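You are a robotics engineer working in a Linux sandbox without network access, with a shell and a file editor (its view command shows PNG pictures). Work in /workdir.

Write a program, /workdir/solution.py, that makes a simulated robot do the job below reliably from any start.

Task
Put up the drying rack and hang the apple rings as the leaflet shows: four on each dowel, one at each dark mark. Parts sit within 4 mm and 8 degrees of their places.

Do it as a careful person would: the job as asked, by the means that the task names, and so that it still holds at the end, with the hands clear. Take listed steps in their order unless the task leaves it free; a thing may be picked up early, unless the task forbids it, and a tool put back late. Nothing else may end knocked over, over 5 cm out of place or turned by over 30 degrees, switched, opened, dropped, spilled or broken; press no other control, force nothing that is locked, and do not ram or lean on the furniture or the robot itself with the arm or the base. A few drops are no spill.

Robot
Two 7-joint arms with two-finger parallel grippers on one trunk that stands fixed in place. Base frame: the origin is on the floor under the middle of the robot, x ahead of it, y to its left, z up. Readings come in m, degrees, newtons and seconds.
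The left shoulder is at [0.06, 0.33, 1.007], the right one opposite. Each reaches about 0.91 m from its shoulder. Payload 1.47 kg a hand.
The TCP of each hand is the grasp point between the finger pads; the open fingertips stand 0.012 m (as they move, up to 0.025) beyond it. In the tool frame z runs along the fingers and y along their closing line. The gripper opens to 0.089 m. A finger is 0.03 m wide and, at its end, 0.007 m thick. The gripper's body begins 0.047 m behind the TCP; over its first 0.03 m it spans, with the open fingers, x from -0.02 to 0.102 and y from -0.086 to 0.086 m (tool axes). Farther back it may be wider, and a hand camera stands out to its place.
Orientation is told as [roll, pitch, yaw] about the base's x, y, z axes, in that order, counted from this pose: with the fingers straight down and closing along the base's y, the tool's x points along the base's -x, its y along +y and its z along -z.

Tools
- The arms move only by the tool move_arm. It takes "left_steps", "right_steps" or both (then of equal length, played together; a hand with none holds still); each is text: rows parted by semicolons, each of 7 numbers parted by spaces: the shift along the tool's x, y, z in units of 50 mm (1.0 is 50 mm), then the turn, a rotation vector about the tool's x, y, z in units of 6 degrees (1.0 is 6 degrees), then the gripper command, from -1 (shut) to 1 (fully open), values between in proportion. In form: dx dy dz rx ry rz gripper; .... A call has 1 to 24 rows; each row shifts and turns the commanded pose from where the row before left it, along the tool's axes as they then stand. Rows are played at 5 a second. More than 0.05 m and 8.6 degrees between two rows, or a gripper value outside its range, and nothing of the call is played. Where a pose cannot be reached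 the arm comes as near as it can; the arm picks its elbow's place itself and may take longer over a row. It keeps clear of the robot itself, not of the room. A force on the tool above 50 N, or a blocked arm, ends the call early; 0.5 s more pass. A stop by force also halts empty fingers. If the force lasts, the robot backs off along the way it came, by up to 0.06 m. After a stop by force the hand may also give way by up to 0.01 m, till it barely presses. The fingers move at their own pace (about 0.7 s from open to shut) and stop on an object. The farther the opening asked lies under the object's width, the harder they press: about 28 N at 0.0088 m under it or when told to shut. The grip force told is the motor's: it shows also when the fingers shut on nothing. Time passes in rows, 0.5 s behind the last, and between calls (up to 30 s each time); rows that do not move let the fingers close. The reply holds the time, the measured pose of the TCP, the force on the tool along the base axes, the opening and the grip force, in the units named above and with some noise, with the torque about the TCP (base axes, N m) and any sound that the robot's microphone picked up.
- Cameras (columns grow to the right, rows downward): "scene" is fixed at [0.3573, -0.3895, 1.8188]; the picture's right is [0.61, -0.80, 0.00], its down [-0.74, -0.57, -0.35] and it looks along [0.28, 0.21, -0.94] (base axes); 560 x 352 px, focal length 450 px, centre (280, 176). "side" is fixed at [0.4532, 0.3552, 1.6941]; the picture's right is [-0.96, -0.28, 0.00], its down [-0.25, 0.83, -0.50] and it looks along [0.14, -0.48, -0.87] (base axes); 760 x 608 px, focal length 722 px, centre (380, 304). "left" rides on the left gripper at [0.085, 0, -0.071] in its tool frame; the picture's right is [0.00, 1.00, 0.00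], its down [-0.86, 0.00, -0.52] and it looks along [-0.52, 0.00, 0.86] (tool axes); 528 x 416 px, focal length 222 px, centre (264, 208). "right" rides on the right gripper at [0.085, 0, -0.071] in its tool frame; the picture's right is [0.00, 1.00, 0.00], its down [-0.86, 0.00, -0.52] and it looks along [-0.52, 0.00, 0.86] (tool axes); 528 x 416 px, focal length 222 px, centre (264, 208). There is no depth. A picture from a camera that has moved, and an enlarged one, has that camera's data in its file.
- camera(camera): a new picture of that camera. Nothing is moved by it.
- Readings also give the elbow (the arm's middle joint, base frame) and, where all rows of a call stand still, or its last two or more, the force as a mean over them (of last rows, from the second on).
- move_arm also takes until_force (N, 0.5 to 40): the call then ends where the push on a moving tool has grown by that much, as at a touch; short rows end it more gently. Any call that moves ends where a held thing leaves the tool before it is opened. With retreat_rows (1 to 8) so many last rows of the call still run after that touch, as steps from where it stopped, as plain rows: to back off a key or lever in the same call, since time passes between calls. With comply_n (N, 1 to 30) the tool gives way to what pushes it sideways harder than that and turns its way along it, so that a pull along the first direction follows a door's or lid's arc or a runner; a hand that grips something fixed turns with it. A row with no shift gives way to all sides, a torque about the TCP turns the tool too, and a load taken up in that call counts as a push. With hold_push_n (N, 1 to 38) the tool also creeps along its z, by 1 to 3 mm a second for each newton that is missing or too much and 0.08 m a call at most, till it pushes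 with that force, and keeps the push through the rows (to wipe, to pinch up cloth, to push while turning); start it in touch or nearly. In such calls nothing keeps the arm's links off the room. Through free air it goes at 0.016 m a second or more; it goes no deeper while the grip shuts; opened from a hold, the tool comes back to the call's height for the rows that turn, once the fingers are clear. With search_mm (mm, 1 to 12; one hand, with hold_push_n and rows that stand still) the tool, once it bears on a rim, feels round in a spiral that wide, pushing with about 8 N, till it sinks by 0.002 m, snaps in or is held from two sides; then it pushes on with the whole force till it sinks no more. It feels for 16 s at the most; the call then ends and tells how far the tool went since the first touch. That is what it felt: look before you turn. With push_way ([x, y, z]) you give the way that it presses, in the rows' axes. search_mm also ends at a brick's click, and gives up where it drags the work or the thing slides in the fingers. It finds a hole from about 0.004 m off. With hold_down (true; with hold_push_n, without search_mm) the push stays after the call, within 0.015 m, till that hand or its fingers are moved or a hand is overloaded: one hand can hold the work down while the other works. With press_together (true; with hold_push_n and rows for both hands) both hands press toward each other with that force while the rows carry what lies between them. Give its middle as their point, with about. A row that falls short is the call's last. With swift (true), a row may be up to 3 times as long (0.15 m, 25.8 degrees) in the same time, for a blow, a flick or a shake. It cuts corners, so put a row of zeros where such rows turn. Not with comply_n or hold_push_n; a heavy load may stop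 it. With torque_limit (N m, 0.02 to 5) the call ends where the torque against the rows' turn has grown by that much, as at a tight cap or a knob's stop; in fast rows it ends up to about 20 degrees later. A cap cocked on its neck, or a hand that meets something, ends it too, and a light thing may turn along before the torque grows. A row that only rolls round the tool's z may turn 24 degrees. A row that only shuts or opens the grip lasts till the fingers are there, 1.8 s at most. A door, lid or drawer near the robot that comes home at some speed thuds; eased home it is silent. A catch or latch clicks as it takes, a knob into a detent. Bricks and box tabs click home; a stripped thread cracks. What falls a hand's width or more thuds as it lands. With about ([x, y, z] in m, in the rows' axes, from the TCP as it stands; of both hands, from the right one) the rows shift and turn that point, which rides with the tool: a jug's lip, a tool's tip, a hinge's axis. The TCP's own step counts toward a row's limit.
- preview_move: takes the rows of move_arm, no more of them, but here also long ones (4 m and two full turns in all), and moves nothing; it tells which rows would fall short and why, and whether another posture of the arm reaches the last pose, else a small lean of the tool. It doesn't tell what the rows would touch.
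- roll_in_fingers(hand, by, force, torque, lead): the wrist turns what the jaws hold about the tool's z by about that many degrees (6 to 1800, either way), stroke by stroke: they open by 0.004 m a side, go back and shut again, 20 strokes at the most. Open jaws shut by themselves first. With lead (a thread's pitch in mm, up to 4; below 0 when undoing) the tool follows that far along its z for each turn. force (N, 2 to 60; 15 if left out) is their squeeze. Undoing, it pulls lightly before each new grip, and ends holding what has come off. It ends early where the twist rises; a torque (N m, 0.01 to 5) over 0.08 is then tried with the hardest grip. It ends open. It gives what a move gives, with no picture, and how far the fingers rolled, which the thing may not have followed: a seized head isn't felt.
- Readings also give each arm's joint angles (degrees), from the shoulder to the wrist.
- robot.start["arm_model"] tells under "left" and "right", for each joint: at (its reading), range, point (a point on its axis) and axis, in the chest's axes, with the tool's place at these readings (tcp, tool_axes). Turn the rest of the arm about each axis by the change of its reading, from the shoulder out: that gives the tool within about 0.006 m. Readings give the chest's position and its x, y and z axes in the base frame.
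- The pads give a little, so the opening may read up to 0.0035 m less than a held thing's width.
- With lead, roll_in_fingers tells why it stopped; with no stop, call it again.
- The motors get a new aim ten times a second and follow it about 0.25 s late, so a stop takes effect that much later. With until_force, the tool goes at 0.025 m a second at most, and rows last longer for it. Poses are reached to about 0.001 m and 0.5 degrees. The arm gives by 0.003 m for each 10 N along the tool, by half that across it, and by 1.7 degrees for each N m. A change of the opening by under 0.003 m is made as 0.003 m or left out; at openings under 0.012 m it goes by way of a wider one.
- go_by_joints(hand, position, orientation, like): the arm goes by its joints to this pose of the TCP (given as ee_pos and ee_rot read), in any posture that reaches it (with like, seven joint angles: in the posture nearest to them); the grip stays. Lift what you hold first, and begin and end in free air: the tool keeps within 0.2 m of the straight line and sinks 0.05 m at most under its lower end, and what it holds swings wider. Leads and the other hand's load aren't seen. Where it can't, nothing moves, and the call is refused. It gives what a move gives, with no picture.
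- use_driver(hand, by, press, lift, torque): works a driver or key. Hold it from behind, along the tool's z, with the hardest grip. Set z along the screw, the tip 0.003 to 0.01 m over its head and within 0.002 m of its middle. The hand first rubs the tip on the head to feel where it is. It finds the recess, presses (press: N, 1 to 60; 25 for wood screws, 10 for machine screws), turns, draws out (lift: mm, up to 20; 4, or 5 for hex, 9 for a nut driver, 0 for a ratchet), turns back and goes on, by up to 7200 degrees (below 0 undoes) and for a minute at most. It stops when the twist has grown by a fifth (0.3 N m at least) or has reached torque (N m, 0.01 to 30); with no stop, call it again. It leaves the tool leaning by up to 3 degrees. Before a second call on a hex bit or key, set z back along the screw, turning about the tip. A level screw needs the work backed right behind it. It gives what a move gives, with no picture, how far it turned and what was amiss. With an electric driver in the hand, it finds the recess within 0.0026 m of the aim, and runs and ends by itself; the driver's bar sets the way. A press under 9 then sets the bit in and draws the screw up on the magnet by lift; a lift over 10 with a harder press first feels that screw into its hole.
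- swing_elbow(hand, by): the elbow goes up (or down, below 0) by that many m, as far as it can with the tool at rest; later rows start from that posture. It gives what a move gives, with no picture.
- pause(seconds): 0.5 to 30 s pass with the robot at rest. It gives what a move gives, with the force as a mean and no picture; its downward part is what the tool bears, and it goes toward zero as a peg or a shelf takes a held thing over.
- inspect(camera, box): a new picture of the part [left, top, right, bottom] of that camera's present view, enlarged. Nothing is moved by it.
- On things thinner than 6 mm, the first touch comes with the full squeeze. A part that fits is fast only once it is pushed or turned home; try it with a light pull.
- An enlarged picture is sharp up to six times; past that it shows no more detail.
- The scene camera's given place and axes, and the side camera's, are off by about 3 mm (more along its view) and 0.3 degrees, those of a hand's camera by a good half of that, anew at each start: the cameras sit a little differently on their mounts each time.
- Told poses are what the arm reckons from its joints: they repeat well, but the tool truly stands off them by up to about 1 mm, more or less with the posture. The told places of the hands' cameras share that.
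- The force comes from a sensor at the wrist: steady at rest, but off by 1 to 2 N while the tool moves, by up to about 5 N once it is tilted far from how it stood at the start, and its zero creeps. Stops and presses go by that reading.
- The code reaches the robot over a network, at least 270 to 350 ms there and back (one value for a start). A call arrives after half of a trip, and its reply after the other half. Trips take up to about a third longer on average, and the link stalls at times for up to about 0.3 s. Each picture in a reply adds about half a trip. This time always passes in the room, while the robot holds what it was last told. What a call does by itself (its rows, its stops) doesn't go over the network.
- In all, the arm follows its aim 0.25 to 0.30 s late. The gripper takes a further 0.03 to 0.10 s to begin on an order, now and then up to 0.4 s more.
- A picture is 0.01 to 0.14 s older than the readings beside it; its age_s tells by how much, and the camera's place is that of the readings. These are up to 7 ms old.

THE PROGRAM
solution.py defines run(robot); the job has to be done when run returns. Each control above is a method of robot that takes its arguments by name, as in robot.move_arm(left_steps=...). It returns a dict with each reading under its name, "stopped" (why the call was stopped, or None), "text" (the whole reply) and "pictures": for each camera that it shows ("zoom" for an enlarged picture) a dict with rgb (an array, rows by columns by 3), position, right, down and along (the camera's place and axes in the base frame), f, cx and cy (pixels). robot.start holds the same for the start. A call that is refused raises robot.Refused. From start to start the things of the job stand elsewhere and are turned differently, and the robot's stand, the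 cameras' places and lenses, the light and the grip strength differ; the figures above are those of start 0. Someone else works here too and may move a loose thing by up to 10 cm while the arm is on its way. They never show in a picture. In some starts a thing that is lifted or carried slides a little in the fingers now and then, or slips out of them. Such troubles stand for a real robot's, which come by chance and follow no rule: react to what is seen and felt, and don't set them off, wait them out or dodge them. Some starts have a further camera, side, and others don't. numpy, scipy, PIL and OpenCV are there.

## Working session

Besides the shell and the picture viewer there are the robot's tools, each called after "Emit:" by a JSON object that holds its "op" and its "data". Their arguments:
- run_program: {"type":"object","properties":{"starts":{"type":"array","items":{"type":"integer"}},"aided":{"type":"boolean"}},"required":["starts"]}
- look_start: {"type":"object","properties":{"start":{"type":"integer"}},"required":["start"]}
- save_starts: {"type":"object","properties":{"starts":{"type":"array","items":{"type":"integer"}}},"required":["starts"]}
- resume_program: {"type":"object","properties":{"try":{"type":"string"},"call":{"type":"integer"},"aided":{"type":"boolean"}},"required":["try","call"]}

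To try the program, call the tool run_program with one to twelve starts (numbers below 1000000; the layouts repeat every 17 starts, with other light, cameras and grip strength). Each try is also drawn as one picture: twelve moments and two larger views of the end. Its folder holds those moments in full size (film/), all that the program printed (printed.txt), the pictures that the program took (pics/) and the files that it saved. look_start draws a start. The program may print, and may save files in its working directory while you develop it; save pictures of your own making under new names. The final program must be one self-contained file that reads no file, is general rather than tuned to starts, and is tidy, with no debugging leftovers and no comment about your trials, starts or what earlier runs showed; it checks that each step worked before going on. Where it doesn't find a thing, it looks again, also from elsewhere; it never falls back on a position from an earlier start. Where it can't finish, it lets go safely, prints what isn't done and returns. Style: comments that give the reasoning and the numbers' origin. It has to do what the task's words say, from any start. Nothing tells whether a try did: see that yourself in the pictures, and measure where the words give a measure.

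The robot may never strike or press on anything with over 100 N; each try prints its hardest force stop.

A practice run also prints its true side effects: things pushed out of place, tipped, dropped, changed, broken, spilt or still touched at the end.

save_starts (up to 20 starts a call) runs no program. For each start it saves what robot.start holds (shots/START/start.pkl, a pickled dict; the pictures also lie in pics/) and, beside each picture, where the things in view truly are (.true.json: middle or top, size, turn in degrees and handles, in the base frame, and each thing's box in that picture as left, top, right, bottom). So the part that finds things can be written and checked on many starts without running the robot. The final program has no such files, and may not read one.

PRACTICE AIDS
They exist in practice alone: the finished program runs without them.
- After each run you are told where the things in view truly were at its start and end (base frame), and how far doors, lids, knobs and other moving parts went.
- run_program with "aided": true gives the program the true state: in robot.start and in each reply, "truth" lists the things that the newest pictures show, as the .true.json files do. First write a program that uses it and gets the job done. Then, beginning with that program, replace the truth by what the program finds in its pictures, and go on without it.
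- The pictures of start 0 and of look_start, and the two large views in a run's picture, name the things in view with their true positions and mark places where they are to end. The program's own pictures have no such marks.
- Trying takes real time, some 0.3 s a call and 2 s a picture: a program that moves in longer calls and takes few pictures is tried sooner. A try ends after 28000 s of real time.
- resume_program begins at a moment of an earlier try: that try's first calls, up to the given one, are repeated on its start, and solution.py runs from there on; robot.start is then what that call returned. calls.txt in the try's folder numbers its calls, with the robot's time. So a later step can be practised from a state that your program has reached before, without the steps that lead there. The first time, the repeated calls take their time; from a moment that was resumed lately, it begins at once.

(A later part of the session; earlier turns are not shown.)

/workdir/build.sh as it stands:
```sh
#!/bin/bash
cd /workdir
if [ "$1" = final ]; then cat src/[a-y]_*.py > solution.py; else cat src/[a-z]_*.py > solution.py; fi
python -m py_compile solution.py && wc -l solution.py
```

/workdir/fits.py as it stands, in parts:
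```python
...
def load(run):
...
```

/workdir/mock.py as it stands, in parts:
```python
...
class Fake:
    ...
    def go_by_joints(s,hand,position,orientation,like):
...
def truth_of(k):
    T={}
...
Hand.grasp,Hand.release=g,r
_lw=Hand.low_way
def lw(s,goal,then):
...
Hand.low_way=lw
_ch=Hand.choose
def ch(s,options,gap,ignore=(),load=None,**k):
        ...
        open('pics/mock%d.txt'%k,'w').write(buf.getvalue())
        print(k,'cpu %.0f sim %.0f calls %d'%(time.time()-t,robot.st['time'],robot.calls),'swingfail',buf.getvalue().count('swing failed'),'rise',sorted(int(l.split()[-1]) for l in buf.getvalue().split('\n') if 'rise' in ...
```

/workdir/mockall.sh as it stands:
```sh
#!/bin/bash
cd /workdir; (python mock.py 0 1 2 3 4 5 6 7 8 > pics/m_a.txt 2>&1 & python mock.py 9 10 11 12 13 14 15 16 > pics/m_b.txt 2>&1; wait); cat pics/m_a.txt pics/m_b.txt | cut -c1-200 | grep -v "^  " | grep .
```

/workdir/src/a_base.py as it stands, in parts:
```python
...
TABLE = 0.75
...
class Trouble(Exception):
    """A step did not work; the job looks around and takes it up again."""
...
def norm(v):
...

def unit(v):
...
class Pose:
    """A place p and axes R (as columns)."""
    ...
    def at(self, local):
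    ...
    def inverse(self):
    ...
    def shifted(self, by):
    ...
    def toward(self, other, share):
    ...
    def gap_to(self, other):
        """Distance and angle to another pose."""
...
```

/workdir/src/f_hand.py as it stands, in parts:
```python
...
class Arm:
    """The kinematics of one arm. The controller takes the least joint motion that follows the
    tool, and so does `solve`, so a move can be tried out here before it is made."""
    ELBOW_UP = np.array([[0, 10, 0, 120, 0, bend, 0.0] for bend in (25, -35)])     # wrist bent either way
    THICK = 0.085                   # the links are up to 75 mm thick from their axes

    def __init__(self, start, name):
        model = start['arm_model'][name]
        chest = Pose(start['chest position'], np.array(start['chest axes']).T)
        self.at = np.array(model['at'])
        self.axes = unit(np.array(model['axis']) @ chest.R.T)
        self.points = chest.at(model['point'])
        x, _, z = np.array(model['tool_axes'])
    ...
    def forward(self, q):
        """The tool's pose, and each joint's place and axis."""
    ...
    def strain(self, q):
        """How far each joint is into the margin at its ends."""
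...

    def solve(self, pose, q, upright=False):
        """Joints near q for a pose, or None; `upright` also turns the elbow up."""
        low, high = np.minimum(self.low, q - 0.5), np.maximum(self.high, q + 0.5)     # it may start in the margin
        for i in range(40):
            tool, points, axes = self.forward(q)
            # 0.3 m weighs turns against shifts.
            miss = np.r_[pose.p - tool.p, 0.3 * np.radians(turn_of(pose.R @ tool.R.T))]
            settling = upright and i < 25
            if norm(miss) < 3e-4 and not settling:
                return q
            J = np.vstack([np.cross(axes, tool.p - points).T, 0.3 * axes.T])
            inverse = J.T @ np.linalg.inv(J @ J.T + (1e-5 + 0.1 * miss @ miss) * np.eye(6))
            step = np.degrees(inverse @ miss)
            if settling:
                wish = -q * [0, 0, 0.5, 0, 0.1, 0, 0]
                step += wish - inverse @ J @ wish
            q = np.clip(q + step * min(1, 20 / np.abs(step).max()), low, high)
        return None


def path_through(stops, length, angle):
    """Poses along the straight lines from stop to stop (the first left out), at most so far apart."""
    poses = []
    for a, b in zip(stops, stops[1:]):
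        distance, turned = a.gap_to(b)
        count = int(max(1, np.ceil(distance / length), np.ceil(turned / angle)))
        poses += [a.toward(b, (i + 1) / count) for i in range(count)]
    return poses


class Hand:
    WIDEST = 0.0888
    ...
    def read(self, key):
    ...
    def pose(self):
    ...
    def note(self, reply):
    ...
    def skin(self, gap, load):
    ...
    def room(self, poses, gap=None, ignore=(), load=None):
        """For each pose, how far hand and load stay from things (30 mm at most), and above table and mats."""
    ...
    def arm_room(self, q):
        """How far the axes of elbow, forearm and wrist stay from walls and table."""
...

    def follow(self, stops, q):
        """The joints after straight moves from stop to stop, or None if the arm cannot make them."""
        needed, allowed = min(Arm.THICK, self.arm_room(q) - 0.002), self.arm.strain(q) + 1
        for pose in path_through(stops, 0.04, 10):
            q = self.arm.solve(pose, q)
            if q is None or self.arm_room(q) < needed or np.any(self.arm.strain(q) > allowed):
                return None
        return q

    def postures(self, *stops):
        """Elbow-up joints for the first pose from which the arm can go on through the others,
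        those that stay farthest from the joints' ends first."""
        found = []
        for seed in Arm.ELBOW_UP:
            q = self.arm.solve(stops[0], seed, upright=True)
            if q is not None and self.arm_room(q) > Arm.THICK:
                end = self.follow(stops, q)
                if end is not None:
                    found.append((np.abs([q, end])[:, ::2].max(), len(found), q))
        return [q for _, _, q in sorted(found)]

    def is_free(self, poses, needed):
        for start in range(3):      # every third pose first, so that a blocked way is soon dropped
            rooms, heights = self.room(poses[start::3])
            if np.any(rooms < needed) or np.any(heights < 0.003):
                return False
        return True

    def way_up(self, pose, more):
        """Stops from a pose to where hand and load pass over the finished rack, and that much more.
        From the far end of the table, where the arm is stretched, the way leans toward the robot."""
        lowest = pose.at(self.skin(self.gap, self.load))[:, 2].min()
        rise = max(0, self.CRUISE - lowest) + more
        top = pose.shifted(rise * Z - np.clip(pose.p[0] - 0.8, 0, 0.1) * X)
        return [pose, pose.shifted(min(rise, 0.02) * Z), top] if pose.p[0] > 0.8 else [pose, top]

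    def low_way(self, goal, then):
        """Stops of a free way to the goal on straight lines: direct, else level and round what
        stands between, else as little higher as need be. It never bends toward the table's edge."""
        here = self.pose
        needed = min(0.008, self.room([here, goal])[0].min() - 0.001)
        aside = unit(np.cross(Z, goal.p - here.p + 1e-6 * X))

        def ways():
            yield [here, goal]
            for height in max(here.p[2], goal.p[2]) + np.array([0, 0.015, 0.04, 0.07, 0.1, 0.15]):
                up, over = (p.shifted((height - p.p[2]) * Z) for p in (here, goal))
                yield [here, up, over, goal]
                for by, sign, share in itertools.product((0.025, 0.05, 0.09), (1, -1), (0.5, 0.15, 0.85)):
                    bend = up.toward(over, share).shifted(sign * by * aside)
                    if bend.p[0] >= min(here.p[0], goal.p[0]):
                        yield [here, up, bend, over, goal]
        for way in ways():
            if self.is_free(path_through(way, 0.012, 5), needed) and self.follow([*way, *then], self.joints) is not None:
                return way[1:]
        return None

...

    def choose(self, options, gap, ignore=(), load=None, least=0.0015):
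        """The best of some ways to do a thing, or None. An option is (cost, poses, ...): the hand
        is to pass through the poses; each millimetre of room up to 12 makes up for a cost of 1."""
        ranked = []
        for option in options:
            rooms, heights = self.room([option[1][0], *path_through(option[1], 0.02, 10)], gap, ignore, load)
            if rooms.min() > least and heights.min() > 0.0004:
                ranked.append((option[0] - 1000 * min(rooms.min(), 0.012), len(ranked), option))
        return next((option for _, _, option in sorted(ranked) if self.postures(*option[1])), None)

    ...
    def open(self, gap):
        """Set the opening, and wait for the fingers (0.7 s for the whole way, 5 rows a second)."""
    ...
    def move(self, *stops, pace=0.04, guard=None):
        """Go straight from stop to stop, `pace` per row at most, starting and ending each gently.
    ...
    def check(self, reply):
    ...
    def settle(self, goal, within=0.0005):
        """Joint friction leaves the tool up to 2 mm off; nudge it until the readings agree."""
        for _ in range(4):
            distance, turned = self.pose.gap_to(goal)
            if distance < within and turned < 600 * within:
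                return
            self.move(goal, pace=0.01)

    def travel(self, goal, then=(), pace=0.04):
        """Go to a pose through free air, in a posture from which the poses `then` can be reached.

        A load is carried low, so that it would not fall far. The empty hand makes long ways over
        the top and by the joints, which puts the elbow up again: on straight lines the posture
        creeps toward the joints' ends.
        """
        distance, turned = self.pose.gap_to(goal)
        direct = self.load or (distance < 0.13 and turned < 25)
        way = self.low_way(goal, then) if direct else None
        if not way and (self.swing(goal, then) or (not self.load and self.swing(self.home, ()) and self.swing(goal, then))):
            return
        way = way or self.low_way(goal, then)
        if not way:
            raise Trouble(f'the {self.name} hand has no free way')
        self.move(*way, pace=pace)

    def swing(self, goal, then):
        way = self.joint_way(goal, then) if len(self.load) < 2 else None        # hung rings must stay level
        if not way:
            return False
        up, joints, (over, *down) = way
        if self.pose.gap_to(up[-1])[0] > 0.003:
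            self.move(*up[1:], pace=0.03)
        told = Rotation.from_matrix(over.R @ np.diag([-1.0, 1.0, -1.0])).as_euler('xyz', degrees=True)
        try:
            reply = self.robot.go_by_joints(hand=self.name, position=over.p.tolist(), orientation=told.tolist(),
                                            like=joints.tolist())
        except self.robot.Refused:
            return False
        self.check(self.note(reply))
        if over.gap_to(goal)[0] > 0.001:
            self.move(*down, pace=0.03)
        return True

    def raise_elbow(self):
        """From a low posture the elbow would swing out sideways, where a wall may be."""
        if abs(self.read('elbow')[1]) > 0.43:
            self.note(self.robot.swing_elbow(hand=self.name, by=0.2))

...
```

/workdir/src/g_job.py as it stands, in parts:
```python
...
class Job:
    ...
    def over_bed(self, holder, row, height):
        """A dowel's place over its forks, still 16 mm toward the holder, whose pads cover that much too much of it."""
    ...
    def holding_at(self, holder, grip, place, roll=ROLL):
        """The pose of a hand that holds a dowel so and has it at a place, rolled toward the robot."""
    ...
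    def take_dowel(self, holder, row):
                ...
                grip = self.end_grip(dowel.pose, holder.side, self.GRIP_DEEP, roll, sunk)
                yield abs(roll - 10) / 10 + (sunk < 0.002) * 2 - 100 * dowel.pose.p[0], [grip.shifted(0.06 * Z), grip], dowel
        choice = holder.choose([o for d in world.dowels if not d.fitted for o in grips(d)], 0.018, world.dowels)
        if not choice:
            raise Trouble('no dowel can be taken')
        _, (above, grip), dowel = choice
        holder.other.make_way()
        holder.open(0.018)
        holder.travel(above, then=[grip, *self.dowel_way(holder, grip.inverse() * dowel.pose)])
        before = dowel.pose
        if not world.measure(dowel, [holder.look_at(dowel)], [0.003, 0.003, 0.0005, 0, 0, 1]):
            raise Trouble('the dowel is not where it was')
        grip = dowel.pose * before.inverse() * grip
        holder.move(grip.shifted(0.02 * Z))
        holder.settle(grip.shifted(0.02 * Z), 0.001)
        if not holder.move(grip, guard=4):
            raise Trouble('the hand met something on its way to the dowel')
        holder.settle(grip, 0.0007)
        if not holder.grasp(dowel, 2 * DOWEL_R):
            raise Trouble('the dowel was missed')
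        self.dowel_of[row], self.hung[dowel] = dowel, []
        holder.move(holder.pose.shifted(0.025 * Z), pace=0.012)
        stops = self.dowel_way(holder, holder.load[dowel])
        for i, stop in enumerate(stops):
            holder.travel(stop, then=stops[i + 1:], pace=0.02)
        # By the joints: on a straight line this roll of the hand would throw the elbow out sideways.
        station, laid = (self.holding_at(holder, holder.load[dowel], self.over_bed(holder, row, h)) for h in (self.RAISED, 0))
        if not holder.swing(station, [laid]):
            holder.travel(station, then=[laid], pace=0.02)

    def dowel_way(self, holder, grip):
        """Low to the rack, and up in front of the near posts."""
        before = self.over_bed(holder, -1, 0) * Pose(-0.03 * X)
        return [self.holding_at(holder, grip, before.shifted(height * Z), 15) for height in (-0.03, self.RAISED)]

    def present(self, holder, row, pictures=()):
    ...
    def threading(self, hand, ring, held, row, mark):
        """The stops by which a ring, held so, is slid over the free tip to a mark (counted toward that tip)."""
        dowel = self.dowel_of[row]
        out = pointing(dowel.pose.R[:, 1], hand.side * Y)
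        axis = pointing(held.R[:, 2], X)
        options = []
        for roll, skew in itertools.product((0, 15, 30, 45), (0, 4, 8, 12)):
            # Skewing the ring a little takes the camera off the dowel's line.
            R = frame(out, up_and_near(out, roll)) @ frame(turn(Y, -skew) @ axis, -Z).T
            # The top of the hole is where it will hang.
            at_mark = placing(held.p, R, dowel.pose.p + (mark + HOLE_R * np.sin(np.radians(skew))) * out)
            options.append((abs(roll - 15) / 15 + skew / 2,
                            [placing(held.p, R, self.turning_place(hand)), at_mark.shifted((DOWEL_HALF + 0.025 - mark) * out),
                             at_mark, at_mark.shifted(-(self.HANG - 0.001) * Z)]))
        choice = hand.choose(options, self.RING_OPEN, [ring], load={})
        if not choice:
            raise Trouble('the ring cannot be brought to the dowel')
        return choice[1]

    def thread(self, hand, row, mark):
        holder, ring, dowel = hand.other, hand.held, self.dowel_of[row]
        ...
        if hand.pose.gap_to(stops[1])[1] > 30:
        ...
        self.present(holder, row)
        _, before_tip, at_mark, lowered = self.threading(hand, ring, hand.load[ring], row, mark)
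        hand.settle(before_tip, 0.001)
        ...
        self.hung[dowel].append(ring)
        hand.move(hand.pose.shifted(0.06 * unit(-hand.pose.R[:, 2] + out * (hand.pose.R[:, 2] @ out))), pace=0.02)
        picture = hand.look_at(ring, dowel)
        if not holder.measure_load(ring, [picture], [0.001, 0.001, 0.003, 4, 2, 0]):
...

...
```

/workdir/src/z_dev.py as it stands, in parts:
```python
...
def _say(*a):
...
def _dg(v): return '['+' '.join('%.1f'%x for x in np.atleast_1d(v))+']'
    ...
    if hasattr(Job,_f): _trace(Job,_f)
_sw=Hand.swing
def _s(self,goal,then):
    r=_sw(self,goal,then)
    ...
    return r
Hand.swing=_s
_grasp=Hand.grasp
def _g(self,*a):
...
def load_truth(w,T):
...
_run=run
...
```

```bash
cd /workdir && cat > d2.py <<'EOF'
import sys
src=open('mock.py').read().split("if __name__=='__main__':")[0]
exec(src)
import io,contextlib
def P(*a): print(*a,file=sys.__stdout__)
_jw=Hand.joint_way
def jw(self,goal,then):
    r=_jw(self,goal,then)
    if r: return r
    P('JW fail',self.name,self.pose.p.round(3),goal.p.round(3),self.joints.round(),[type(p).__name__ for p in self.load])
    here=self.pose
    needed = min(0.012, self.room([here, goal])[0].min() - 0.001)
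    ways = [([here], [goal])] if self.load else []
    ways += [(self.way_up(here, more), self.way_up(goal, more)[::-1]) for more in (0, 0.06, 0.15)]
    for up,down in ways:
        start=self.follow(up,self.joints)
        if start is None: P('  up unreachable');continue
        if not self.is_free(path_through(up, 0.015, 5),needed): P('  up not free',needed,self.room(path_through(up, 0.015, 5))[0].round(4));continue
        if not self.is_free(path_through(down, 0.015, 5),needed): P('  down not free',needed);continue
        ends=self.postures(*down,*then)
        if not ends: P('  no posture')
        for end in ends[:1]:
            joints = np.linspace(start, end, 3 + int(np.abs(end - start).max() / 3))
            poses=[self.arm.forward(q)[0] for q in joints]
            rooms, heights = self.room(poses)
            P('  end',end.round(),'room %.3f (%.3f %.3f) h %.3f (%.3f %.3f) arm %.3f'%(rooms.min(),rooms[0],rooms[-1],heights.min(),heights[0],heights[-1],min(self.arm_room(q) for q in joints)),poses[rooms.argmin()].p.round(3))
Hand.joint_way=jw
for k in map(int,sys.argv[1:]):
    Fake.width={};robot=Fake(k);Job.survey=lambda s:(s.world.base or load_truth(s.world,truth_of(k)))
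    with contextlib.redirect_stdout(io.StringIO()):
        try: _run(robot)
        except Trouble as e: P(e)
EOF
(python d2.py 3 15 > pics/d_a.txt & python d2.py 6 > pics/d_b.txt; wait); cut -c1-170 pics/d_a.txt pics/d_b.txt
```

```text
JW fail right [ 0.67  -0.252  0.89 ] [ 0.764 -0.242  0.88 ] [  -3.   24.    6.  103.   28.   43. -116.] ['Dowel']
  end [ -6.  50.  -0. 101. -44. -49. -62.] room -0.007 (0.030 0.020) h 0.029 (0.110 0.089) arm 0.142 [ 0.75  -0.337  0.868]
  end [ -7.  45.   0. 102. -47. -46. -59.] room -0.008 (0.030 0.030) h 0.054 (0.125 0.125) arm 0.180 [ 0.75  -0.339  0.891]
  end [ -8.  38.   0. 102. -54. -41. -49.] room 0.000 (0.030 0.030) h 0.118 (0.185 0.185) arm 0.181 [ 0.779 -0.358  0.964]
  end [ -8.  30.  -2.  94. -74. -36. -25.] room 0.000 (0.030 0.030) h 0.222 (0.275 0.275) arm 0.175 [ 0.762 -0.367  1.061]
JW fail right [ 0.67  -0.252  0.89 ] [ 0.764 -0.242  0.88 ] [  -3.   24.    6.  103.   28.   43. -116.] ['Dowel']
  end [ -6.  50.  -0. 101. -44. -49. -62.] room -0.007 (0.030 0.020) h 0.029 (0.110 0.089) arm 0.142 [ 0.75  -0.337  0.868]
  end [ -7.  45.   0. 102. -47. -46. -59.] room -0.008 (0.030 0.030) h 0.054 (0.125 0.125) arm 0.180 [ 0.75  -0.339  0.891]
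  end [ -8.  38.   0. 102. -54. -41. -49.] room 0.000 (0.030 0.030) h 0.118 (0.185 0.185) arm 0.181 [ 0.779 -0.358  0.964]
  end [ -8.  30.  -2.  94. -74. -36. -25.] room 0.000 (0.030 0.030) h 0.222 (0.275 0.275) arm 0.175 [ 0.762 -0.367  1.061]
the right hand has no free way
JW fail right [ 0.673 -0.292  0.89 ] [ 0.767 -0.279  0.88 ] [  -4.   25.    1.  101.   31.   47. -123.] ['Dowel']
  end [-10.  52.  -2.  95. -55. -50. -55.] room -0.007 (0.030 0.020) h 0.016 (0.110 0.089) arm 0.146 [ 0.745 -0.389  0.87 ]
  end [-11.  48.  -2.  96. -58. -48. -50.] room -0.008 (0.030 0.030) h 0.041 (0.125 0.125) arm 0.171 [ 0.746 -0.391  0.892]
  end [-11.  41.  -2.  95. -65. -45. -40.] room 0.000 (0.030 0.030) h 0.108 (0.185 0.185) arm 0.170 [ 0.772 -0.417  0.966]
  end [-10.  34.  -6.  86. -82. -42. -17.] room 0.000 (0.030 0.030) h 0.215 (0.275 0.275) arm 0.167 [ 0.761 -0.421  1.065]
JW fail right [ 0.673 -0.292  0.89 ] [ 0.767 -0.279  0.88 ] [  -4.   25.    1.  101.   31.   47. -123.] ['Dowel']
  end [-10.  52.  -2.  95. -55. -50. -55.] room -0.007 (0.030 0.020) h 0.016 (0.110 0.089) arm 0.146 [ 0.745 -0.389  0.87 ]
  end [-11.  48.  -2.  96. -58. -48. -50.] room -0.008 (0.030 0.030) h 0.041 (0.125 0.125) arm 0.171 [ 0.746 -0.391  0.892]
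  end [-11.  41.  -2.  95. -65. -45. -40.] room 0.000 (0.030 0.030) h 0.108 (0.185 0.185) arm 0.170 [ 0.772 -0.417  0.966]
  end [-10.  34.  -6.  86. -82. -42. -17.] room 0.000 (0.030 0.030) h 0.215 (0.275 0.275) arm 0.167 [ 0.761 -0.421  1.065]
the right hand has no free way
JW fail left [ 0.716 -0.203  0.92 ] [0.63  0.094 0.842] [ 61.  63. -35.  60.  41.  16. 106.] []
  end [ 31.  24.  -2. 132.  21. -34.  -9.] room -0.002 (-0.002 0.030) h 0.096 (0.125 0.125) arm 0.206 [ 0.716 -0.203  0.921]
  up not free -0.0030754465610604636 [-0.0049 -0.0058 -0.0003  0.0106  0.0194]
  up not free -0.0030754465610604636 [-0.005  -0.0066  0.0036  0.0154  0.0256  0.03    0.03    0.03    0.03
  0.03    0.03  ]
JW fail left [ 0.728 -0.16   0.931] [0.627 0.187 0.842] [ 52.  59. -30.  55.  41.  35. 104.] []
  end [ 13.  20.   0. 141.  -2. -37.   1.] room -0.003 (0.030 0.030) h 0.097 (0.140 0.125) arm 0.158 [ 0.778 -0.032  0.916]
  end [ 13.   9.   0. 141.  -3. -27.   2.] room 0.012 (0.030 0.030) h 0.167 (0.200 0.185) arm 0.153 [0.792 0.028 0.977]
  up unreachable
JW fail left [ 0.743 -0.117  0.936] [0.803 0.196 0.841] [ 39.  62. -27.  43.  53.  55.  99.] []
  end [  2.  42.   6. 100. -14. -19.   5.] room 0.000 (0.030 0.030) h 0.090 (0.152 0.125) arm 0.111 [ 0.789 -0.04   0.918]
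  up unreachable
  up unreachable
JW fail left [ 0.743 -0.117  0.936] [0.55 0.26 1.03] [ 39.  62. -27.  43.  53.  55.  99.] []
  end [  7. -18.   2. 139. -11.  25.  18.] room 0.016 (0.030 0.030) h 0.152 (0.152 0.256) arm 0.132 [ 0.77  -0.017  0.97 ]
  up unreachable
  up unreachable
the left hand has no free way
```

```bash
cd /workdir && python - <<'EOF'
s=open('src/f_hand.py').read()
s=s.replace('''        """Stops from a pose to where hand and load pass over the finished rack, and that much more.
        From the far end of the table, where the arm is stretched, the way leans toward the robot."""
        lowest = pose.at(self.skin(self.gap, self.load))[:, 2].min()
        rise = max(0, self.CRUISE - lowest) + more
        top = pose.shifted(rise * Z - np.clip(pose.p[0] - 0.8, 0, 0.1) * X)
        return [pose, pose.shifted(min(rise, 0.02) * Z), top] if pose.p[0] > 0.8 else [pose, top]
''','''        """Stops from a pose to where hand and load pass over the finished rack, and that much more.
        Where the arm is stretched, the way leans toward its shoulder."""
        lowest = pose.at(self.skin(self.gap, self.load))[:, 2].min()
        rise = max(0, self.CRUISE - lowest) + more
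        outward = (pose.p - self.arm.points[1]) * [1, 1, 0]
        lean = np.clip(norm(outward) - 0.74, 0, 0.06 + more)
        top = pose.shifted(rise * Z - lean * unit(outward))
        return [pose, pose.shifted(min(rise, 0.02) * Z), top] if lean else [pose, top]
''')
s=s.replace('''    ELBOW_UP = np.array([[0, 10, 0, 120, 0, bend, 0.0] for bend in (25, -35)])     # wrist bent either way
''','''    ELBOW_UP = np.array([[0, 10, 0, 120, 0, bend, 0.0] for bend in (25, -35)])     # wrist bent either way
''')
s=s.replace('''        found = []
        for seed in Arm.ELBOW_UP:
            q = self.arm.solve(stops[0], seed, upright=True)
            if q is not None and self.arm_room(q) > Arm.THICK:
                end = self.follow(stops, q)
''','''        found = []
        for q in self.arm.upright_postures(stops[0]):
            if self.arm_room(q) > Arm.THICK:
                end = self.follow(stops, q)
''')
s=s.replace('''        return None


def path_through''','''        return None

    def upright_postures(self, pose):
        """The elbow-up postures for a pose: the wrist can be bent either way."""
        first = next((q for q in (self.solve(pose, seed, True) for seed in self.ELBOW_UP) if q is not None), None)
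        if first is None:
            return []
        flipped = first * [1, 1, 1, 1, 1, -1, 1]
        flipped[[4, 6]] -= 180 * np.sign(flipped[[4, 6]])
        second = self.solve(pose, np.clip(flipped, self.low, self.high), True)
        return [first] if second is None or np.abs(second - first).max() < 15 else [first, second]


def path_through''')
open('src/f_hand.py','w').write(s)
s=open('src/g_job.py').read()
s=s.replace('''        for i, stop in enumerate(stops):
            holder.travel(stop, then=stops[i + 1:], pace=0.02)
        # By the joints: on a straight line this roll of the hand would throw the elbow out sideways.
        station, laid = (self.holding_at(holder, holder.load[dowel], self.over_bed(holder, row, h)) for h in (self.RAISED, 0))
        if not holder.swing(station, [laid]):
            holder.travel(station, then=[laid], pace=0.02)

    def dowel_way(self, holder, grip):
        """Low to the rack, and up in front of the near posts."""
        before = self.over_bed(holder, -1, 0) * Pose(-0.03 * X)
        return [self.holding_at(holder, grip, before.shifted(height * Z), 15) for height in (-0.03, self.RAISED)]
''','''        for i, stop in enumerate(stops[:-1]):
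            holder.travel(stop, then=stops[i + 1:], pace=0.02)

    def dowel_way(self, holder, grip, row):
        """Low to the rack, up in front of the near posts, over them to its own, and down."""
        before = self.over_bed(holder, -1, 0) * Pose(-0.03 * X)
        return [*(self.holding_at(holder, grip, before.shifted(h * Z), 20) for h in (-0.03, 0.025)),
                *(self.holding_at(holder, grip, self.over_bed(holder, row, h)) for h in (self.RAISED, 0))]
''')
s=s.replace("self.dowel_way(holder, grip.inverse() * dowel.pose)","self.dowel_way(holder, grip.inverse() * dowel.pose, row)").replace("self.dowel_way(holder, holder.load[dowel])","self.dowel_way(holder, holder.load[dowel], row)")
s=s.replace('''                             at_mark, at_mark.shifted(-(self.HANG - 0.001) * Z)]))''','''                             at_mark, at_mark.shifted(-(self.HANG - 0.001) * Z), at_mark * Pose(-0.07 * Z)]))''')
s=s.replace("_, before_tip, at_mark, lowered = self","_, before_tip, at_mark, lowered, away = self")
s=s.replace('''        hand.move(hand.pose.shifted(0.06 * unit(-hand.pose.R[:, 2] + out * (hand.pose.R[:, 2] @ out))), pace=0.02)
''','''        hand.move(away, pace=0.02)
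''')
open('src/g_job.py','w').write(s)
EOF
cat >> mock.py <<'EOF'
EOF
sed -i "s/'MOCK',buf.getvalue().count('MOCK'),msg/'MOCK',buf.getvalue().count('MOCK'),'elb',[int(max(abs(robot.arm[n].forward(q)[1][3][1]) for q in robot.rng[n][4:])*1000) for n in robot.arm],msg/" mock.py
time ./mockall.sh
```

```text
0 cpu 21 sim 503 calls 235 swingfail 1 rise [] noway 0 MOCK 0 elb [348, 578] ok
1 cpu 21 sim 505 calls 235 swingfail 2 rise [] noway 0 MOCK 0 elb [384, 512] ok
2 cpu 25 sim 441 calls 203 swingfail 5 rise [] noway 0 MOCK 0 elb [412, 496] Traceback (most recent call last):
Trouble: the right hand has no free way
3 cpu 6 sim 116 calls 57 swingfail 2 rise [] noway 0 MOCK 0 elb [333, 348] Traceback (most recent call last):
Trouble: the right hand has no free way
4 cpu 6 sim 120 calls 59 swingfail 2 rise [] noway 0 MOCK 0 elb [335, 330] Traceback (most recent call last):
Trouble: the right hand has no free way
5 cpu 12 sim 118 calls 58 swingfail 2 rise [] noway 1 MOCK 0 elb [347, 338] Traceback (most recent call last):
Trouble: the right hand has no free way
6 cpu 22 sim 500 calls 233 swingfail 0 rise [] noway 0 MOCK 0 elb [342, 566] ok
7 cpu 26 sim 511 calls 235 swingfail 4 rise [40] noway 1 MOCK 0 elb [427, 573] ok
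8 cpu 5 sim 118 calls 58 swingfail 2 rise [] noway 0 MOCK 0 elb [333, 343] Traceback (most recent call last):
Trouble: the right hand has no free way
9 cpu 7 sim 118 calls 58 swingfail 2 rise [] noway 0 MOCK 0 elb [333, 415] Traceback (most recent call last):
Trouble: the right hand has no free way
10 cpu 6 sim 119 calls 58 swingfail 2 rise [] noway 0 MOCK 0 elb [333, 349] Traceback (most recent call last):
Trouble: the right hand has no free way
11 cpu 25 sim 509 calls 234 swingfail 4 rise [] noway 0 MOCK 0 elb [381, 506] ok
12 cpu 6 sim 121 calls 60 swingfail 2 rise [] noway 0 MOCK 0 elb [333, 331] Traceback (most recent call last):
Trouble: the right hand has no free way
13 cpu 6 sim 117 calls 58 swingfail 2 rise [] noway 0 MOCK 0 elb [333, 351] Traceback (most recent call last):
Trouble: the right hand has no free way
14 cpu 24 sim 440 calls 203 swingfail 2 rise [] noway 0 MOCK 0 elb [422, 458] Traceback (most recent call last):
Trouble: the right hand has no free way
15 cpu 22 sim 500 calls 233 swingfail 0 rise [] noway 0 MOCK 0 elb [333, 554] ok
16 cpu 22 sim 502 calls 234 swingfail 2 rise [] noway 0 MOCK 0 elb [350, 581] ok
real	2m25.387s
user	4m22.387s
sys	0m0.134s
```

```bash
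cd /workdir && python - <<'EOF'
s=open('src/f_hand.py').read()
s=s.replace('''    def solve(self, pose, q, upright=False):
        """Joints near q for a pose, or None; `upright` also turns the elbow up."""''','''    def solve(self, pose, q, upright=0):
        """Joints near q for a pose, or None; the first `upright` steps also turn the elbow up."""''')
s=s.replace("settling = upright and i < 25","settling = i < upright")
s=s.replace("self.solve(pose, seed, True)","self.solve(pose, seed, 25)").replace("self.low, self.high), True)","self.low, self.high), 25)")
a=s.index("    def follow(self, stops, q):");b=s.index("    def is_free(")
s=s[:a]+'''    def follow(self, stops, q, steered=True):
        """Poses and joints along straight moves from stop to stop, or None if the arm cannot make
        them: either steered with the elbow up, or as the controller would by itself."""
        needed, allowed = min(Arm.THICK, self.arm_room(q) - 0.002), self.arm.strain(q) + 1
        track = [(stops[0], q)]
        for pose in path_through(stops, 0.04, 6):
            q = self.arm.solve(pose, q, 2 if steered else 0)
            if q is None or self.arm_room(q) < needed or np.any(self.arm.strain(q) > allowed):
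                return None
            track.append((pose, q))
        return track

    def postures(self, *stops):
        """Elbow-up joints for the first pose from which the arm can go on through the others,
        those that stay farthest from the joints' ends first."""
        tracks = [self.follow(stops, q) for q in self.arm.upright_postures(stops[0]) if self.arm_room(q) > Arm.THICK]
        return [t[0][1] for t in sorted(filter(None, tracks), key=lambda t: np.abs([q[::2] for _, q in t]).max())]

'''+s[b:]
a=s.index("    def low_way(");b=s.index("    def choose(")
s=s[:a]+'''    def low_ways(self, goal):
        """Stops of free ways to the goal on straight lines: direct, else level and round what
        stands between, else as little higher as need be. They never bend toward the table's edge."""
        here = self.pose
        needed = min(0.008, self.room([here, goal])[0].min() - 0.001)
        aside = unit(np.cross(Z, goal.p - here.p + 1e-6 * X))
        ways = [[here, goal]]
        for height in max(here.p[2], goal.p[2]) + np.array([0, 0.015, 0.04, 0.07, 0.1, 0.15]):
            up, over = (p.shifted((height - p.p[2]) * Z) for p in (here, goal))
            bends = [up.toward(over, share).shifted(sign * by * aside)
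                     for by, sign, share in itertools.product((0.025, 0.05, 0.09), (1, -1), (0.5, 0.15, 0.85))]
            ways.append([here, up, over, goal])
            ways += [[here, up, bend, over, goal] for bend in bends if bend.p[0] >= min(here.p[0], goal.p[0])]
        return (way for way in ways if self.is_free(path_through(way, 0.012, 5), needed))

    def swing_is_free(self, start, end):
        """Whether the arm can go by its joints, which all turn evenly, from one posture to another."""
        joints = np.linspace(start, end, 3 + int(np.abs(end - start).max() / 3))
        rooms, heights = self.room([self.arm.forward(q)[0] for q in joints])
        return (rooms.min() >= min(0.018, rooms[0] - 0.002, rooms[-1] - 0.002)
                and heights.min() > max(0.008, min(heights[0], heights[-1], self.CRUISE - TABLE) - 0.012)
                and min(self.arm_room(q) for q in joints) > min(Arm.THICK, self.arm_room(start) - 0.002))

    def hops(self, track):
        """The few places on a track between which the arm can go by its joints."""
        while len(track) > 1:
            start = track[0][1]
            far = next((i for i in range(len(track) - 1, 1, -1)
                        if np.abs(track[i][1] - start).max() < 50 and self.swing_is_free(start, track[i][1])), 1)
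            track = track[far:]
            yield track[0]

    def high_way(self, goal, then):
        """A free way up, across by the joints and down: the stops up, the joints, the stops down."""
        here = self.pose
        needed = min(0.012, self.room([here, goal])[0].min() - 0.001)
        for more in (0, 0.03, 0.06, 0.1, 0.15):
            up, down = self.way_up(here, more), self.way_up(goal, more)[::-1]
            track = self.follow(up, self.joints, steered=False)
            if track and self.is_free(path_through(up, 0.015, 5) + path_through(down, 0.015, 5), needed):
                for end in self.postures(*down, *then):
                    if self.swing_is_free(track[-1][1], end):
                        return up, end, down
        return None

'''+s[b:]
a=s.index("        distance, turned = self.pose.gap_to(goal)\n        direct =");b=s.index("    def raise_elbow(")
s=s[:a]+'''        distance, turned = self.pose.gap_to(goal)
        direct = self.load or (distance < 0.13 and turned < 25)
        if not ((direct and self.go_low(goal, then, pace)) or self.go_high(goal, then)
                or (not direct and self.go_low(goal, then, pace))
                or (self.go_high(self.home, ()) and (self.go_high(goal, then) or self.go_low(goal, then, pace)))):
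            raise Trouble(f'the {self.name} hand has no free way')

    def go_low(self, goal, then, pace):
        for way in itertools.islice(self.low_ways(goal), 4):
            track = self.follow(way, self.joints, steered=False)
            if track and abs(track[-1][1][2]) < max(40, abs(self.joints[2]) + 5) and self.follow([goal, *then], track[-1][1]):
                self.move(*way[1:], pace=pace)
                return True
            # Left to itself the controller would throw the elbow out: set the posture on the way.
            track = self.follow(way, self.joints)
            if track and self.follow([goal, *then], track[-1][1]):
                return all(self.swing(*hop) for hop in self.hops(track))
        return False

    def go_high(self, goal, then):
        way = self.high_way(goal, then) if len(self.load) < 2 else None        # hung rings must stay level
        if not way:
            return False
        up, joints, (over, *down) = way
        if self.pose.gap_to(up[-1])[0] > 0.003:
            self.move(*up[1:], pace=0.03)
        if not self.swing(over, joints):
            return False
        if over.gap_to(goal)[0] > 0.001:
            self.move(*down, pace=0.03)
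        return True

    def swing(self, pose, joints):
        told = Rotation.from_matrix(pose.R @ np.diag([-1.0, 1.0, -1.0])).as_euler('xyz', degrees=True)
        try:
            reply = self.robot.go_by_joints(hand=self.name, position=pose.p.tolist(), orientation=told.tolist(),
                                            like=joints.tolist())
        except self.robot.Refused:
            return False
        self.check(self.note(reply))
        return True

'''+s[b:]
open('src/f_hand.py','w').write(s)
s=open('src/z_dev.py').read()
s=s.replace('''_sw=Hand.swing
''','''_sw=Hand.go_high
''').replace("Hand.swing=_s\n","""Hand.go_high=_s
_sw2=Hand.swing
def _s2(self,pose,joints):
    r=_sw2(self,pose,joints)
    if not r or self.load or np.abs(self.joints-joints).max()>8: _say('  hop',self.name,r,_dg(joints.round()),_dg((self.joints-joints).round()))
    return r
Hand.swing=_s2
""")
open('src/z_dev.py','w').write(s)
s=open('mock.py').read()
a=s.index("_lw=Hand.low_way");b=s.index("_ch=Hand.choose")
s=s[:a]+'''_lw=Hand.go_low
def lw(s,goal,then,pace):
    z=max(s.pose.p[2],goal.p[2]);n=len(s.robot.rng[s.name]);w=_lw(s,goal,then,pace)
    if s.load: _say('   low_way',type(s.held).__name__,None if not w else 'rise %d'%max(0,1e3*(max(s.arm.forward(q)[0].p[2] for q in s.robot.rng[s.name][n:])-z)))
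    return w
Hand.go_low=lw
'''+s[b:]
s=s.replace("'noway'","'hops',buf.getvalue().count(' hop '),'noway'")
open('mock.py','w').write(s)
EOF
time ./mockall.sh
```

```text
0 cpu 22 sim 539 calls 243 swingfail 0 rise [] hops 20 noway 0 MOCK 0 elb [333, 460] ok
1 cpu 21 sim 556 calls 245 swingfail 1 rise [] hops 25 noway 0 MOCK 0 elb [360, 387] ok
2 cpu 20 sim 576 calls 249 swingfail 1 rise [] hops 33 noway 0 MOCK 0 elb [369, 371] ok
3 cpu 20 sim 518 calls 237 swingfail 0 rise [] hops 12 noway 0 MOCK 0 elb [371, 411] ok
4 cpu 19 sim 574 calls 250 swingfail 0 rise [] hops 30 noway 0 MOCK 0 elb [381, 464] ok
5 cpu 19 sim 542 calls 244 swingfail 0 rise [] hops 18 noway 0 MOCK 0 elb [388, 521] ok
6 cpu 20 sim 537 calls 242 swingfail 0 rise [] hops 17 noway 0 MOCK 0 elb [333, 472] ok
7 cpu 20 sim 527 calls 241 swingfail 0 rise [] hops 15 noway 0 MOCK 5 elb [333, 512] ok
8 cpu 19 sim 555 calls 244 swingfail 0 rise [] hops 25 noway 0 MOCK 0 elb [465, 393] ok
9 cpu 20 sim 524 calls 236 swingfail 1 rise [] hops 13 noway 0 MOCK 0 elb [415, 448] ok
10 cpu 21 sim 524 calls 239 swingfail 0 rise [] hops 12 noway 0 MOCK 0 elb [351, 557] ok
11 cpu 20 sim 545 calls 243 swingfail 0 rise [] hops 21 noway 0 MOCK 0 elb [381, 461] ok
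12 cpu 21 sim 584 calls 255 swingfail 1 rise [] hops 31 noway 0 MOCK 0 elb [363, 550] ok
13 cpu 19 sim 527 calls 238 swingfail 0 rise [] hops 15 noway 0 MOCK 0 elb [349, 413] ok
14 cpu 20 sim 610 calls 258 swingfail 0 rise [] hops 45 noway 0 MOCK 0 elb [401, 377] ok
15 cpu 19 sim 509 calls 234 swingfail 0 rise [] hops 6 noway 0 MOCK 0 elb [333, 418] ok
16 cpu 20 sim 530 calls 242 swingfail 0 rise [] hops 16 noway 0 MOCK 0 elb [333, 464] ok
real	3m1.001s
user	5m39.086s
sys	0m0.177s
```

```bash
cd /workdir && ./build.sh && grep -h -A1 -m2 MOCK pics/mock7.txt | cut -c1-150; grep -B6 -m1 MOCK pics/mock7.txt | cut -c1-150
```

```text
1469 solution.py
  246 MOCK: out of reach left [ 0.75797937 -0.12014751  0.88273024] [ 33.  74. -21.  28.  49.  56.  99.]
  249 MOCK: out of reach left [ 0.75797955 -0.12014777  0.88028   ] [ 33.  74. -21.  28.  49.  56.  99.]
  249 MOCK: out of reach left [ 0.75797974 -0.12014803  0.87782975] [ 33.  74. -21.  28.  49.  56.  99.]
  235    low_way Ring rise 0
  235 > thread left 1 0.021
  235    choose cost 0.0 room 14.3 height 23.2 threading
  243    low_way Ring rise 0
  246    low_way Ring rise 0
  246    choose cost 0.0 room 14.3 height 23.2 threading
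  246 MOCK: out of reach left [ 0.75797937 -0.12014751  0.88273024] [ 33.  74. -21.  28.  49.  56.  99.]
```

Emit:
{"op": "run_program", "data": {"starts": [3,13,14], "aided": true}}

```text
start 3: the program ran to its end; ended at 364 s after 220 calls; force stops 0; side effects: ar dowel2 is still touched; picture: runs/016_start3/film.png
truly, at the start (base frame, m): drying rack base middle [0.727, -0.106, 0.76], turned -84.0 degrees; forked post middle [0.523, 0.082, 0.793], turned -80.0 degrees; forked post middle [0.575, 0.064, 0.793], turned -61.0 degrees; forked post middle [0.584, -0.323, 0.793], turned -107.0 degrees; forked post middle [0.564, -0.267, 0.793], turned -125.0 degrees; wooden dowel middle [0.556, -0.104, 0.768], turned -96.0 degrees; apple ring middle [0.654, 0.207, 0.76], turned -79.0 degrees; apple ring middle [0.65, 0.117, 0.76], turned 84.0 degrees; apple ring middle [0.781, 0.267, 0.76], turned 29.0 degrees; apple ring middle [0.758, 0.136, 0.76], turned -79.0 degrees; wooden dowel middle [0.6, -0.108, 0.768], turned -96.0 degrees; apple ring middle [0.655, -0.334, 0.76], turned -53.0 degrees; apple ring middle [0.705, -0.432, 0.76], turned -164.0 degrees; apple ring middle [0.755, -0.302, 0.76], turned -89.0 degrees; apple ring middle [0.916, -0.425, 0.754], turned -8.0 degrees; door middle [-0.05, -0.672, 0.999], turned to 0.0 degrees (shut 0.0, open 100.0)
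truly, at the end (base frame, m): drying rack base middle [0.728, -0.106, 0.76], turned -84.0 degrees; forked post middle [0.679, -0.006, 0.798], turned -84.0 degrees; forked post middle [0.754, 0.002, 0.798], turned -84.0 degrees; forked post middle [0.701, -0.214, 0.798], turned -84.0 degrees; forked post middle [0.777, -0.207, 0.798], turned -83.0 degrees; wooden dowel middle [0.556, -0.104, 0.768], turned -96.0 degrees; apple ring middle [0.769, -0.095, 0.868], turned 4.0 degrees; apple ring middle [0.775, -0.178, 0.869], turned -176.0 degrees; apple ring middle [0.767, -0.052, 0.867], turned -4.0 degrees; apple ring middle [0.771, -0.135, 0.869], turned 6.0 degrees; wooden dowel middle [0.77, -0.117, 0.874], turned -86.0 degrees; apple ring middle [0.655, -0.334, 0.76], turned -53.0 degrees; apple ring middle [0.705, -0.432, 0.76], turned -164.0 degrees; apple ring middle [0.755, -0.302, 0.76], turned -89.0 degrees; apple ring middle [0.916, -0.425, 0.754], turned -8.0 degrees; small blue board middle [0.711, -0.348, 0.753], turned -89.0 degrees
truly, parts that move: door turns from 0 (shut) to 100 (open) degrees: 0 at the start, 0 to 0 on the way, 0 at the end
  360 TROUBLE the dowel sits badly in the fingers ['work_on_row:984', 'g:1372', 'thread:1244', 'present:1140']

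start 13: the program ran to its end; ended at 589 s after 358 calls; force stops 0; side effects: none; picture: runs/016_start13/film.png
truly, at the start (base frame, m): drying rack base middle [0.716, -0.06, 0.76], turned -87.0 degrees; forked post middle [0.532, 0.208, 0.793], turned -71.0 degrees; forked post middle [0.529, 0.147, 0.793], turned -96.0 degrees; forked post middle [0.592, -0.179, 0.793], turned -100.0 degrees; forked post middle [0.55, -0.332, 0.793], turned -97.0 degrees; wooden dowel middle [0.535, -0.024, 0.768], turned -91.0 degrees; apple ring middle [0.66, 0.274, 0.76], turned -101.0 degrees; apple ring middle [0.668, 0.166, 0.76], turned -124.0 degrees; apple ring middle [0.764, 0.247, 0.76], turned -106.0 degrees; apple ring middle [0.753, 0.134, 0.76], turned -127.0 degrees; wooden dowel middle [0.579, -0.025, 0.768], turned -91.0 degrees; apple ring middle [0.633, -0.244, 0.76], turned -11.0 degrees; apple ring middle [0.634, -0.422, 0.754], turned -30.0 degrees; apple ring middle [0.783, -0.326, 0.76], turned 169.0 degrees; apple ring middle [0.773, -0.454, 0.754], turned -69.0 degrees; dowel rest middle [0.556, -0.024, 0.759], turned -91.0 degrees
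truly, at the end (base frame, m): drying rack base middle [0.717, -0.06, 0.76], turned -87.0 degrees; forked post middle [0.674, 0.044, 0.798], turned -88.0 degrees; forked post middle [0.75, 0.046, 0.798], turned -88.0 degrees; forked post middle [0.759, -0.164, 0.798], turned -87.0 degrees; forked post middle [0.683, -0.166, 0.798], turned -87.0 degrees; wooden dowel middle [0.679, -0.046, 0.833], turned -88.0 degrees; apple ring middle [0.752, 0.005, 0.827], turned 3.0 degrees; apple ring middle [0.758, -0.12, 0.827], turned 6.0 degrees; apple ring middle [0.754, -0.036, 0.827], turned 2.0 degrees; apple ring middle [0.756, -0.078, 0.827], turned 4.0 degrees; wooden dowel middle [0.755, -0.059, 0.833], turned -87.0 degrees; apple ring middle [0.678, -0.027, 0.827], turned -180.0 degrees; apple ring middle [0.713, -0.27, 0.76], turned -34.0 degrees; apple ring middle [0.677, 0.015, 0.827], turned 1.0 degrees; apple ring middle [0.681, -0.109, 0.827], turned -178.0 degrees; small blue board middle [0.709, 0.217, 0.753], turned -106.0 degrees
  524 TROUBLE the right hand lost what it held ['work_on_row:984', 'g:1372', 'thread:1223', 'travel:837', 'go_low:851', '<genexpr>:851', '_s2:1384', 'swing:874'
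  586 TROUBLE a ring is not on the dowel ['work_on_row:988', 'true_row:1281', 'inspect_row:1300']

start 14: the program ran to its end; ended at 375 s after 229 calls; force stops 0; side effects: none; picture: runs/016_start14/film.png
truly, at the start (base frame, m): drying rack base middle [0.745, -0.007, 0.76], turned -89.0 degrees; forked post middle [0.546, 0.312, 0.793], turned -109.0 degrees; forked post middle [0.567, 0.242, 0.793], turned -53.0 degrees; forked post middle [0.588, -0.205, 0.793], turned -53.0 degrees; forked post middle [0.558, -0.289, 0.793], turned -68.0 degrees; wooden dowel middle [0.561, 0.006, 0.768], turned -86.0 degrees; apple ring middle [0.612, 0.364, 0.76], turned -172.0 degrees; apple ring middle [0.657, 0.219, 0.76], turned 1.0 degrees; apple ring middle [0.766, 0.327, 0.76], turned 44.0 degrees; apple ring middle [0.765, 0.223, 0.76], turned 104.0 degrees; wooden dowel middle [0.604, 0.009, 0.768], turned -86.0 degrees; apple ring middle [0.69, -0.211, 0.76], turned -99.0 degrees; apple ring middle [0.676, -0.299, 0.76], turned -99.0 degrees; apple ring middle [0.778, -0.225, 0.76], turned -99.0 degrees; apple ring middle [0.775, -0.381, 0.758], turned 112.0 degrees; dowel rest middle [0.582, 0.008, 0.759], turned -86.0 degrees
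truly, at the end (base frame, m): drying rack base middle [0.745, -0.007, 0.76], turned -89.0 degrees; forked post middle [0.706, 0.097, 0.798], turned -89.0 degrees; forked post middle [0.782, 0.098, 0.798], turned -90.0 degrees; forked post middle [0.785, -0.112, 0.798], turned -89.0 degrees; forked post middle [0.708, -0.113, 0.798], turned -89.0 degrees; wooden dowel middle [0.561, 0.006, 0.768], turned -85.0 degrees; apple ring middle [0.782, 0.042, 0.827], turned -19.0 degrees; apple ring middle [0.742, 0.199, 0.759], turned 5.0 degrees; apple ring middle [0.782, 0.0, 0.827], turned -179.0 degrees; apple ring middle [0.784, -0.083, 0.827], turned -179.0 degrees; wooden dowel middle [0.783, -0.024, 0.833], turned -89.0 degrees; apple ring middle [0.69, -0.211, 0.76], turned -99.0 degrees; apple ring middle [0.676, -0.299, 0.76], turned -99.0 degrees; apple ring middle [0.778, -0.225, 0.76], turned -99.0 degrees; apple ring middle [0.775, -0.381, 0.758], turned 112.0 degrees; small blue board middle [0.727, -0.262, 0.753], turned -99.0 degrees
  250 TROUBLE the left hand lost what it held ['work_on_row:983', 'g:1372', 'take_ring:1189', 'travel:837', 'go_low:846', 'move:809', 'check:816']
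  372 TROUBLE a ring is not on the dowel ['work_on_row:988', 'true_row:1281', 'inspect_row:1300']
```

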